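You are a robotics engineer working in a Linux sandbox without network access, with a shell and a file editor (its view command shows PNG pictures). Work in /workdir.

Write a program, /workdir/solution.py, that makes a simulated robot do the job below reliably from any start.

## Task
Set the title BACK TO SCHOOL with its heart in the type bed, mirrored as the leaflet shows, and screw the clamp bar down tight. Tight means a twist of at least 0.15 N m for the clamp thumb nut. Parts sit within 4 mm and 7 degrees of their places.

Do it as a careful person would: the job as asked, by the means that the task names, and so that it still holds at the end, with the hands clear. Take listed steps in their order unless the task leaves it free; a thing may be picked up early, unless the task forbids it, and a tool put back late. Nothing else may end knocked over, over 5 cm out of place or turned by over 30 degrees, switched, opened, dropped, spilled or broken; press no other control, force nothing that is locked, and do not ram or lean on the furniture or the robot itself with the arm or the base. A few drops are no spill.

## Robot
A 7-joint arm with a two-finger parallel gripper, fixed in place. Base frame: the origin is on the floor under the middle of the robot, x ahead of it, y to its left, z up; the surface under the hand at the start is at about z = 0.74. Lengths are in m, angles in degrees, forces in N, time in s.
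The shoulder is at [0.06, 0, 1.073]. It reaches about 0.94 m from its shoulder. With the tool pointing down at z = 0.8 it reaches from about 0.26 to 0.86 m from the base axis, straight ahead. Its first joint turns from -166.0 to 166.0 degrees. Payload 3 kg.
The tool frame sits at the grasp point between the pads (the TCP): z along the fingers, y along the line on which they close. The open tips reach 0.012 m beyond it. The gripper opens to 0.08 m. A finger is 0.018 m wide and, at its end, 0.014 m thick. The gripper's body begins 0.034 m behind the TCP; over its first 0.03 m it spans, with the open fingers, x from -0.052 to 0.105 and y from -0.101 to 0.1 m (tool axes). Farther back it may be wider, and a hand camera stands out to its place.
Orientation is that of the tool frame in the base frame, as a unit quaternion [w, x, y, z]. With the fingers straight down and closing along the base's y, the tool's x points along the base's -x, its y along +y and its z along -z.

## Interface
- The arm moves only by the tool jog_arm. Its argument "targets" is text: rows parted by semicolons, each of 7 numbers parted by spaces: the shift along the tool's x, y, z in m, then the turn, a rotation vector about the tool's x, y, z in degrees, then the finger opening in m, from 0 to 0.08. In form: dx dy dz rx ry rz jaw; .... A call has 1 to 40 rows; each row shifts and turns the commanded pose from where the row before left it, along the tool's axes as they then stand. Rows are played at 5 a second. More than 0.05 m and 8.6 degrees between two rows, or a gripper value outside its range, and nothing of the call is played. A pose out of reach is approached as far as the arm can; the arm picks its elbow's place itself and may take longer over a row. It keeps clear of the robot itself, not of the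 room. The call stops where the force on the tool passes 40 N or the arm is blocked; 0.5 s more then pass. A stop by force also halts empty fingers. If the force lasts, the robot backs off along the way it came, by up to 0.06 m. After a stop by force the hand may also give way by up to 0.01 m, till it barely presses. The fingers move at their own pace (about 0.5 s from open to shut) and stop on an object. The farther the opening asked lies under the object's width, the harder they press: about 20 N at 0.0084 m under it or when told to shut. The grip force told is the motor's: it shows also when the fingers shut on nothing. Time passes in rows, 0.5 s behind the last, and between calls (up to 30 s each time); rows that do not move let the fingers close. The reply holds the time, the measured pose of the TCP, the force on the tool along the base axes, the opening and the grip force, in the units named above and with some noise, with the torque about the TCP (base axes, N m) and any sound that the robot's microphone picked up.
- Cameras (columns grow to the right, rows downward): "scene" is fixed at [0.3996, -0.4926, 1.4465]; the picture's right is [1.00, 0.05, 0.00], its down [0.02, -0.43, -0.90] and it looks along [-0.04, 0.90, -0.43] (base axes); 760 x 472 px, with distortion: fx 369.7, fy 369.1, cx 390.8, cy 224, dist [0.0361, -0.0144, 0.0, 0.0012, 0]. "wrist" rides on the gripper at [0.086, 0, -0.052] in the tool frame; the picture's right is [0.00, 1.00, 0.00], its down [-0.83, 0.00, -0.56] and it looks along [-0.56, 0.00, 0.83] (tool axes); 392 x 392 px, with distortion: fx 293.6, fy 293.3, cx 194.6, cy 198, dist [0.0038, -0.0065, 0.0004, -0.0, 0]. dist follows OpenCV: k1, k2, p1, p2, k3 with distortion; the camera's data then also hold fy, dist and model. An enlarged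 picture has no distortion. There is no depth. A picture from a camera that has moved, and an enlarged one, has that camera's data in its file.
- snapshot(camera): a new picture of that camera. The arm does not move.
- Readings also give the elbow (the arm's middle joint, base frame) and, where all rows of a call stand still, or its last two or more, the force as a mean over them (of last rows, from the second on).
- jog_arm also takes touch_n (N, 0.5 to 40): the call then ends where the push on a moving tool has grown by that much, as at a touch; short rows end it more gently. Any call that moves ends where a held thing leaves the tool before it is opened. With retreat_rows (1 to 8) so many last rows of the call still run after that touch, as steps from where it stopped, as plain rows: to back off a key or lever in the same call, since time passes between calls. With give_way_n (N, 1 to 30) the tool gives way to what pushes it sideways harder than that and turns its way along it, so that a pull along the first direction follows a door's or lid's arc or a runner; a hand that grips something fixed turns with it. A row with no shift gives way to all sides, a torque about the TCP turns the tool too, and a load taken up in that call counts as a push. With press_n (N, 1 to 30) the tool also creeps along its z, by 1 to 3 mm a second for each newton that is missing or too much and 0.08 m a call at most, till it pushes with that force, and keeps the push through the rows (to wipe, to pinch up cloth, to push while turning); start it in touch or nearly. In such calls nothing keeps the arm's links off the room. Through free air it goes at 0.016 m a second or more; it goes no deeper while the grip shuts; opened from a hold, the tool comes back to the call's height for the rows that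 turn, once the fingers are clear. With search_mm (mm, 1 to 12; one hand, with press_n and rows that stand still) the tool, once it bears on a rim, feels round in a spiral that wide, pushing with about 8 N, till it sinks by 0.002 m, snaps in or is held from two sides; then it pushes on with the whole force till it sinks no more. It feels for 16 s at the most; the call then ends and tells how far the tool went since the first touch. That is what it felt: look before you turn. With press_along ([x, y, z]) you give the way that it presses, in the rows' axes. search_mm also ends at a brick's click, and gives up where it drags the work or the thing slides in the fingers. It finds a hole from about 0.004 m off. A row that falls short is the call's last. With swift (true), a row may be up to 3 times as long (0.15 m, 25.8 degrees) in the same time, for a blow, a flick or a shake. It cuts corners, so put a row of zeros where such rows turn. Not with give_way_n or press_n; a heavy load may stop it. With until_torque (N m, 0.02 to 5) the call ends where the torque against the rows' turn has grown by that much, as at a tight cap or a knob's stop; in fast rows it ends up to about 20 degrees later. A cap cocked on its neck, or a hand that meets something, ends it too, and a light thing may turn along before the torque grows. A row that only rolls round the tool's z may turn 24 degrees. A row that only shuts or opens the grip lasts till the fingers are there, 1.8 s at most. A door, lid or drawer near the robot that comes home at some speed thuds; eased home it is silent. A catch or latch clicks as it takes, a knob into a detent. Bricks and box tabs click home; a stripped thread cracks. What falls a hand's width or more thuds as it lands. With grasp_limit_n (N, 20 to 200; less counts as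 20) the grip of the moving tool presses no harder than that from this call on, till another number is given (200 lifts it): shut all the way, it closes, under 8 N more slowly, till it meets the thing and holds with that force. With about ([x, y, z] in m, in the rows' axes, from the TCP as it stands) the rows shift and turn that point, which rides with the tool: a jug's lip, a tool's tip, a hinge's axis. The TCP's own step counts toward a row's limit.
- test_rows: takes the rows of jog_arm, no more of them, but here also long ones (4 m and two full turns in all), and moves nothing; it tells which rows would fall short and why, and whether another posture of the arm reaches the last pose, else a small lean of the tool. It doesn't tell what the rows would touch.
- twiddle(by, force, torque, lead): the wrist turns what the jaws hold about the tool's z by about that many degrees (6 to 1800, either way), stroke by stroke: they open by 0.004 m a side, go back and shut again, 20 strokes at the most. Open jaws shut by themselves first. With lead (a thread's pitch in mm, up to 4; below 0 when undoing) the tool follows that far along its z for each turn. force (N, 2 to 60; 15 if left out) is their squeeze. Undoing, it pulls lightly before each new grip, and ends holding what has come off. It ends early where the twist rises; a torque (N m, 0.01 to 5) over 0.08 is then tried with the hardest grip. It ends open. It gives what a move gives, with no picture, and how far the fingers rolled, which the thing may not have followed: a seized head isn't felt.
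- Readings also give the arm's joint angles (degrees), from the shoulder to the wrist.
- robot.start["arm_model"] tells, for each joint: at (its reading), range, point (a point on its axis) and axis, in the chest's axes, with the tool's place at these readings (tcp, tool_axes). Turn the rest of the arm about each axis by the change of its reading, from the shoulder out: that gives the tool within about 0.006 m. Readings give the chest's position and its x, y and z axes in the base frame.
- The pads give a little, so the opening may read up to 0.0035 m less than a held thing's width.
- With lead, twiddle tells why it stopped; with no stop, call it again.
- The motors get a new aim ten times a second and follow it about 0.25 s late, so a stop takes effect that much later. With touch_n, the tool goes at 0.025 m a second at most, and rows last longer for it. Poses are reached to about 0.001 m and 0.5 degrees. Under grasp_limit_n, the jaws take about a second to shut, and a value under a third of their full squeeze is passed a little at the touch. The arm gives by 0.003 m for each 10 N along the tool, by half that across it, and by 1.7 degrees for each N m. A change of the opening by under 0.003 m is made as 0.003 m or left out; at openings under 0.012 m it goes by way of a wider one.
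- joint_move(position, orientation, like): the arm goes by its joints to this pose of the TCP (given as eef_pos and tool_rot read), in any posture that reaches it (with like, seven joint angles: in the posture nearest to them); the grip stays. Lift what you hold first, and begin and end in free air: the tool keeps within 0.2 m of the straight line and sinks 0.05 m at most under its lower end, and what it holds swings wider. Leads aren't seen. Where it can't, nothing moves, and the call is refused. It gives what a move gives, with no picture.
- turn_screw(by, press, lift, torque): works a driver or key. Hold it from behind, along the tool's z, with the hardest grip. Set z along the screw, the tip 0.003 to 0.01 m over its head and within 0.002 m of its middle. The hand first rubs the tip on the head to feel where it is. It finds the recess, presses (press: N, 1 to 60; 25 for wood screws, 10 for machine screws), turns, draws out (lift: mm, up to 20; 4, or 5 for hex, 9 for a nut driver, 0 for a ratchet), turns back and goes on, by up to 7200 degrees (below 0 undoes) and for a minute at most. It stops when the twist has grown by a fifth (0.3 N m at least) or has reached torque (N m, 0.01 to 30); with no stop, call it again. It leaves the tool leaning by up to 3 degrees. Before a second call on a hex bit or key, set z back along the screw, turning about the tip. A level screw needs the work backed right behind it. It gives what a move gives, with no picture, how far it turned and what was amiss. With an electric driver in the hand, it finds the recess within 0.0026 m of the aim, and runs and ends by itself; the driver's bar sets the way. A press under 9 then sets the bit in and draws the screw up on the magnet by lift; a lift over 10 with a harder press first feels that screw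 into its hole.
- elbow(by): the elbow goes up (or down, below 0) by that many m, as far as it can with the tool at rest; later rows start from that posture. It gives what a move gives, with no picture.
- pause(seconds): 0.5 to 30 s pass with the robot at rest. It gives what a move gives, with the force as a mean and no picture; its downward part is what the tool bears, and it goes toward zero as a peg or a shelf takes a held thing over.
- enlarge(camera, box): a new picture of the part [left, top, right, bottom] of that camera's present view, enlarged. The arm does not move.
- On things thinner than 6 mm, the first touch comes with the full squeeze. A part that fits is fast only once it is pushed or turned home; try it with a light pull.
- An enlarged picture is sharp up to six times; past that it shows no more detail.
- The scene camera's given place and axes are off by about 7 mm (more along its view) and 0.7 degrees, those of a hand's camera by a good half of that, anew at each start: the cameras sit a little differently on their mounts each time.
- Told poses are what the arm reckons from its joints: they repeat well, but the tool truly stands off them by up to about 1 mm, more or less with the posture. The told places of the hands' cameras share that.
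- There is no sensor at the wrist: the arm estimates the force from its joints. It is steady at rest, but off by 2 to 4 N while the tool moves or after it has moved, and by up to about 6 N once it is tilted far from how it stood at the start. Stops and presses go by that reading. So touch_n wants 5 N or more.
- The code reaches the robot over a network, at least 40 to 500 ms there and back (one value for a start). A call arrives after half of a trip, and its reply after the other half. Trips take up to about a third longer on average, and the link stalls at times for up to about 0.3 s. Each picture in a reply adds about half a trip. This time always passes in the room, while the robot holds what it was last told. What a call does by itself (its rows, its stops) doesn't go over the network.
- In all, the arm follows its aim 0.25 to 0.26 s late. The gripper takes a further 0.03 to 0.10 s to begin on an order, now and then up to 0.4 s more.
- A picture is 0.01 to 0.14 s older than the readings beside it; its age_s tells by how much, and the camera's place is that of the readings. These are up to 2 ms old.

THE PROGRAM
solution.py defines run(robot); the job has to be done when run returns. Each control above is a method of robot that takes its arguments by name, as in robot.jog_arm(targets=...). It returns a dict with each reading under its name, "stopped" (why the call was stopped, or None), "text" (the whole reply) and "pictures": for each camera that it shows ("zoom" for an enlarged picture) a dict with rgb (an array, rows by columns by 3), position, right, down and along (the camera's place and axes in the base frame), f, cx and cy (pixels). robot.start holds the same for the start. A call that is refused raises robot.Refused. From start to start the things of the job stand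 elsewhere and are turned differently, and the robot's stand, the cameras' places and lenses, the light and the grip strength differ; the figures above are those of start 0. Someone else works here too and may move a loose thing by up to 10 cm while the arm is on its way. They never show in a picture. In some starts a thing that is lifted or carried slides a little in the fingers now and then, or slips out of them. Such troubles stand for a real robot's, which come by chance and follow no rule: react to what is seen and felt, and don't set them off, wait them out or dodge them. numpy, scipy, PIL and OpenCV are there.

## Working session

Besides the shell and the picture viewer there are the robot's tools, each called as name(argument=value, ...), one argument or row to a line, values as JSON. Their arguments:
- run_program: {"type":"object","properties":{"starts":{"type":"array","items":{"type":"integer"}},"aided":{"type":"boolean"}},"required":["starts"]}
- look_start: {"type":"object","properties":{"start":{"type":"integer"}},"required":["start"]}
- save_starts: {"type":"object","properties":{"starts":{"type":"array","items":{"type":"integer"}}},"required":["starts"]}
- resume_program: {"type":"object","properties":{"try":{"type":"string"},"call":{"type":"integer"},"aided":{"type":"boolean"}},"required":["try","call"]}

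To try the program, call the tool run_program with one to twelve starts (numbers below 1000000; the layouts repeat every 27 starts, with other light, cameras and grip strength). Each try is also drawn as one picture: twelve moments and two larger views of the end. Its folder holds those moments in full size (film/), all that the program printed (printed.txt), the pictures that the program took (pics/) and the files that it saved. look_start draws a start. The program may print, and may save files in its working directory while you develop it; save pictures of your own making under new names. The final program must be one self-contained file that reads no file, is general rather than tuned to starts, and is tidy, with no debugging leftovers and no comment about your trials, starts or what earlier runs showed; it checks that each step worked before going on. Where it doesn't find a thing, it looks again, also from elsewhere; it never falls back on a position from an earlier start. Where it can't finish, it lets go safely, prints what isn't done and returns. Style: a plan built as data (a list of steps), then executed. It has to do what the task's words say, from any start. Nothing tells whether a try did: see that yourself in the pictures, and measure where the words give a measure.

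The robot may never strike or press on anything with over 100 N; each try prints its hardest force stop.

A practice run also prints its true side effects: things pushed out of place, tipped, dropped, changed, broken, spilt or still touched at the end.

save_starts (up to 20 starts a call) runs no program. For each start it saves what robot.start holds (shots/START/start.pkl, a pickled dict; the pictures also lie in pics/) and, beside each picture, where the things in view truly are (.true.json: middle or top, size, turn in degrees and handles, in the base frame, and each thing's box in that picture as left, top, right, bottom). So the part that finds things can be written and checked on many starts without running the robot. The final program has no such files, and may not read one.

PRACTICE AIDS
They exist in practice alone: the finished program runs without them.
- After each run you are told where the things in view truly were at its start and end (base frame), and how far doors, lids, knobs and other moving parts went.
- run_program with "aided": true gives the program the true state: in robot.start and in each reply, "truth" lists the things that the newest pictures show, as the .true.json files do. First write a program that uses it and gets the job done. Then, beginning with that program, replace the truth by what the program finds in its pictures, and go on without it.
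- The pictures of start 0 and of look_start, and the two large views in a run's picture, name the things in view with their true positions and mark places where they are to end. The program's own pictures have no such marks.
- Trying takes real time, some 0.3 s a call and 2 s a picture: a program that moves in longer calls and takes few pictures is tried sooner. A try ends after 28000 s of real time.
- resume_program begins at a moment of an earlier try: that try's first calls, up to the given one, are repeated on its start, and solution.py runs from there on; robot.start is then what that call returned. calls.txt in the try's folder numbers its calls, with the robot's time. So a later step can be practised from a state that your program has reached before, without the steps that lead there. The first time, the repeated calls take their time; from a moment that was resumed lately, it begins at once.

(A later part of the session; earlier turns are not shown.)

View /workdir/v/end054_0.png

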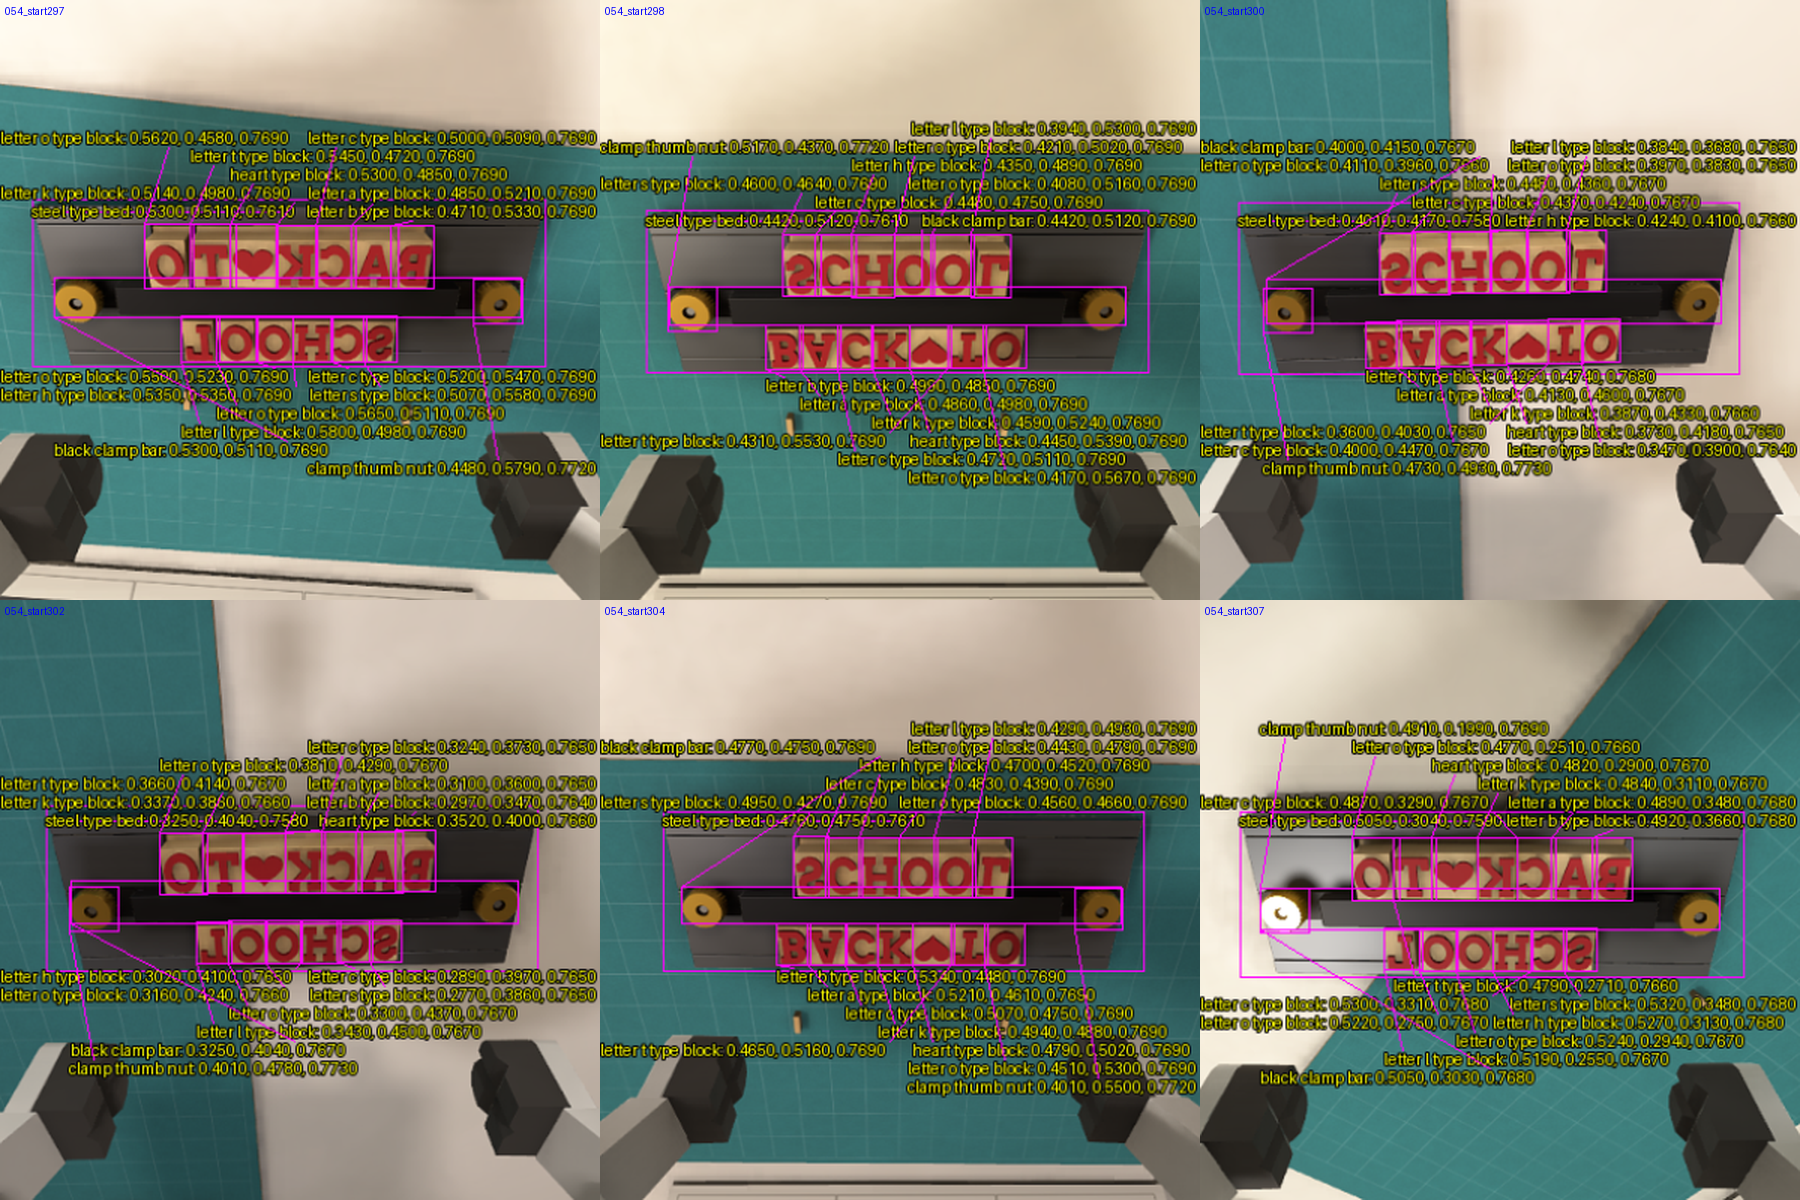

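View /workdir/v/end054_1.png

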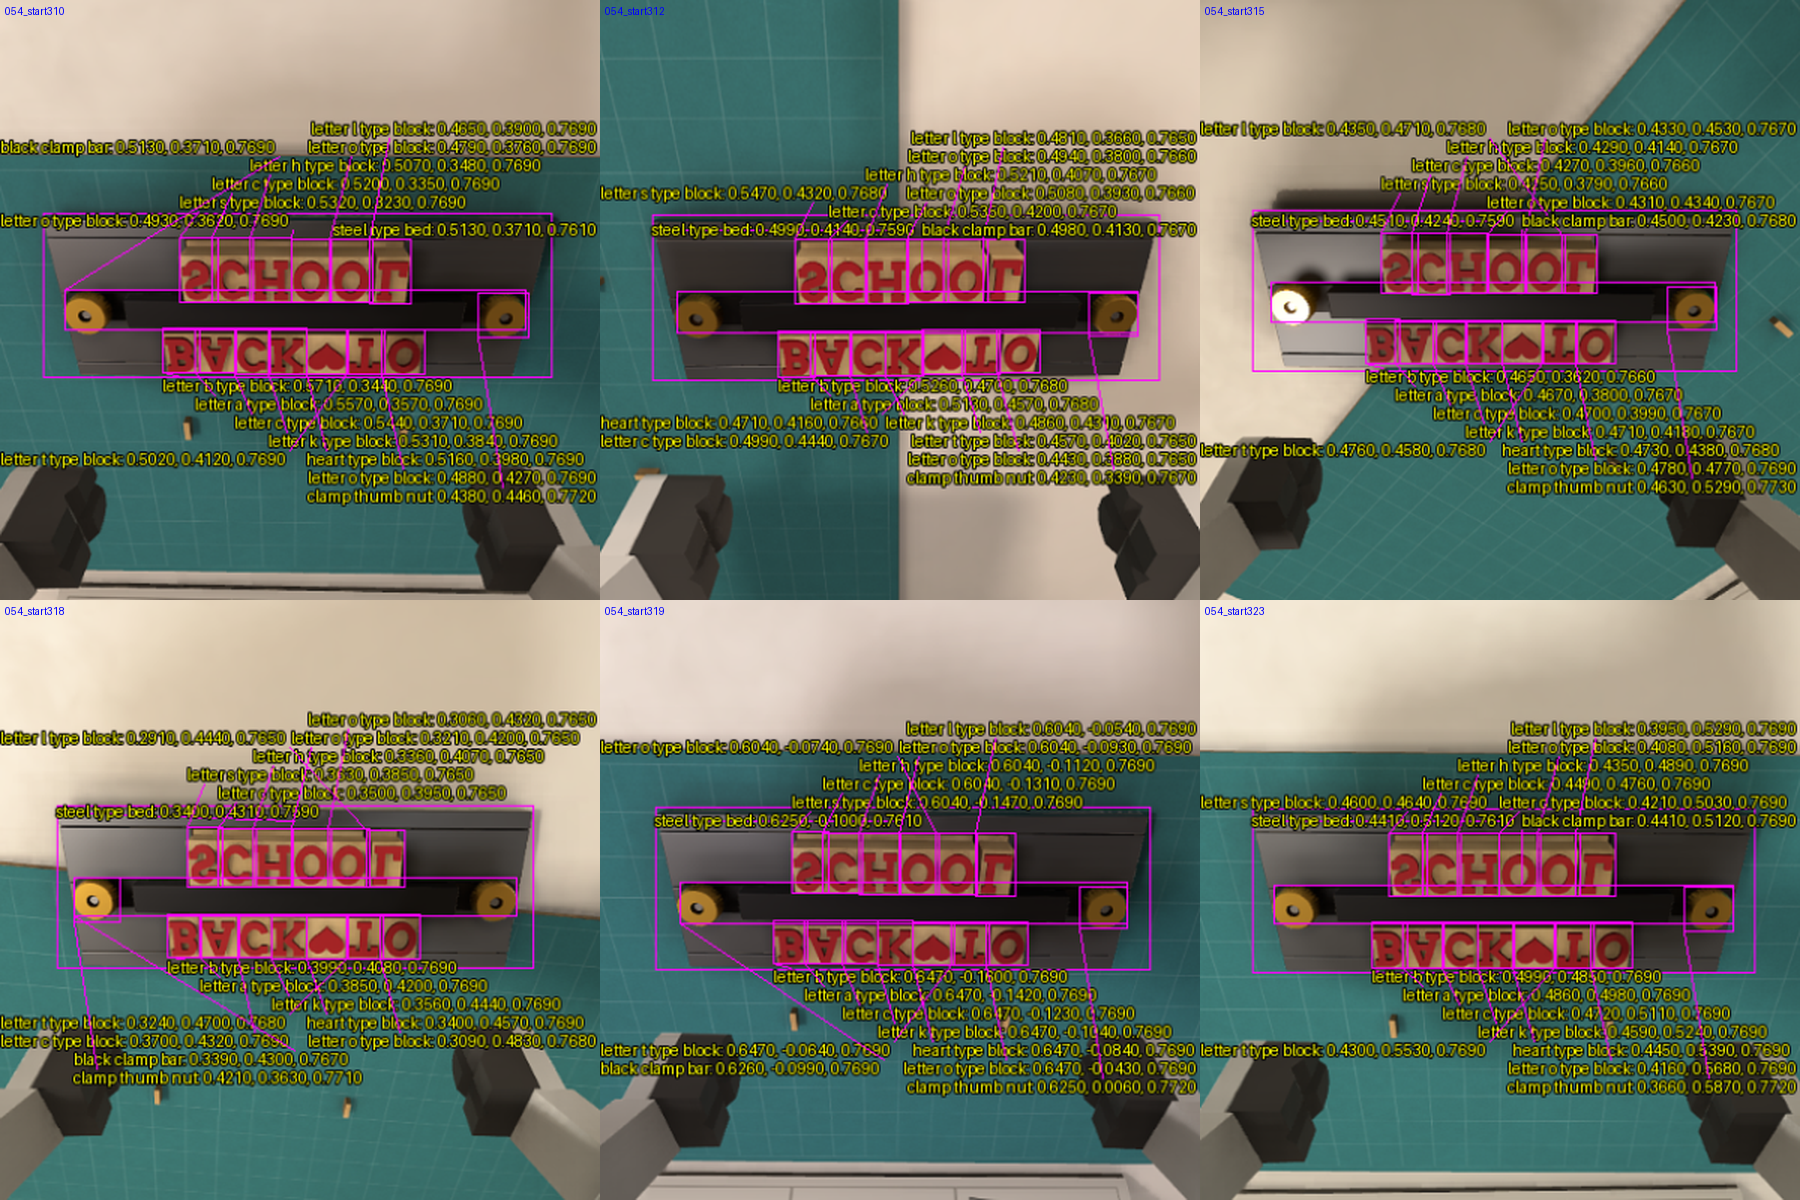

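```bash
cd /workdir && python3 -m py_compile solution.py && cmp solution.py runs/054_start297/solution.py && echo "identical to the version tried" ; grep -nE "^(import|from) " solution.py; echo "--- file access / aids / trial remarks:"; grep -nE "open\(|pickle|np\.load|imread|imwrite|\.save\(|truth|start [0-9]|trial|debug|TODO" solution.py; echo "--- tail:"; tail -60 solution.py
```

```text
identical to the version tried
8:import copy
9:import itertools
10:from dataclasses import dataclass
12:import cv2
13:import numpy as np
14:from numpy.linalg import inv, norm
15:from scipy.ndimage import gaussian_filter1d, maximum_filter1d
16:from scipy.optimize import linprog
17:from scipy.spatial.transform import Rotation
--- file access / aids / trial remarks:
--- tail:
            raise Setback("out of place: " + ", ".join(wrong))


# --------------------------------------------------------------------------------------
# The plan, and carrying it out
# --------------------------------------------------------------------------------------


@dataclass
class Step:
    title: str
    action: object
    arguments: tuple = ()


PLAN = [
    Step("calibrate the hand camera", Typesetter.calibrate),
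    Step("find the cutting mat", Typesetter.locate_mat),
    Step("find the parts", Typesetter.survey),
    Step("measure the type bed", Typesetter.study_bed),
    *(Step(f"set {name} in the {pocket} pocket", Typesetter.set_block, (pocket, index))
      for pocket, names in ROWS.items() for index, name in enumerate(names)),
    Step("proofread the title", Typesetter.proofread),
    Step("lay the clamp bar on", Typesetter.lay_bar),
    Step("seat the clamp bar", Typesetter.seat_bar),
    *(Step(f"{verb} the {name} nut", action, (side,)) for name, side in STUDS.items()
      for verb, action in (("start", Typesetter.start_nut), ("tighten", Typesetter.tighten_nut))),
    Step("inspect the work", Typesetter.inspect),
]
RECOVER = Step("empty the hand", Typesetter.recover)
STAND_CLEAR = Step("take the hand away", Typesetter.stand_clear)
TRIES = 6


def attempt(job, step):
    try:
        step.action(job, *step.arguments)
        return True
    except (Setback, job.robot.Refused, ValueError, IndexError, cv2.error) as trouble:
        print(f"{step.title}: {trouble}")
        return False


def achieve(job, step):
    for _ in range(TRIES):
        if attempt(job, step):
            return True
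        attempt(job, RECOVER)
    return False


def run(robot):
    job = Typesetter(robot)
    for number, step in enumerate(PLAN):
        if not achieve(job, step):
            print("Not done:", "; ".join(left.title for left in PLAN[number:]))
            break
    else:
        print("The title is set and clamped.")
    attempt(job, STAND_CLEAR)
```

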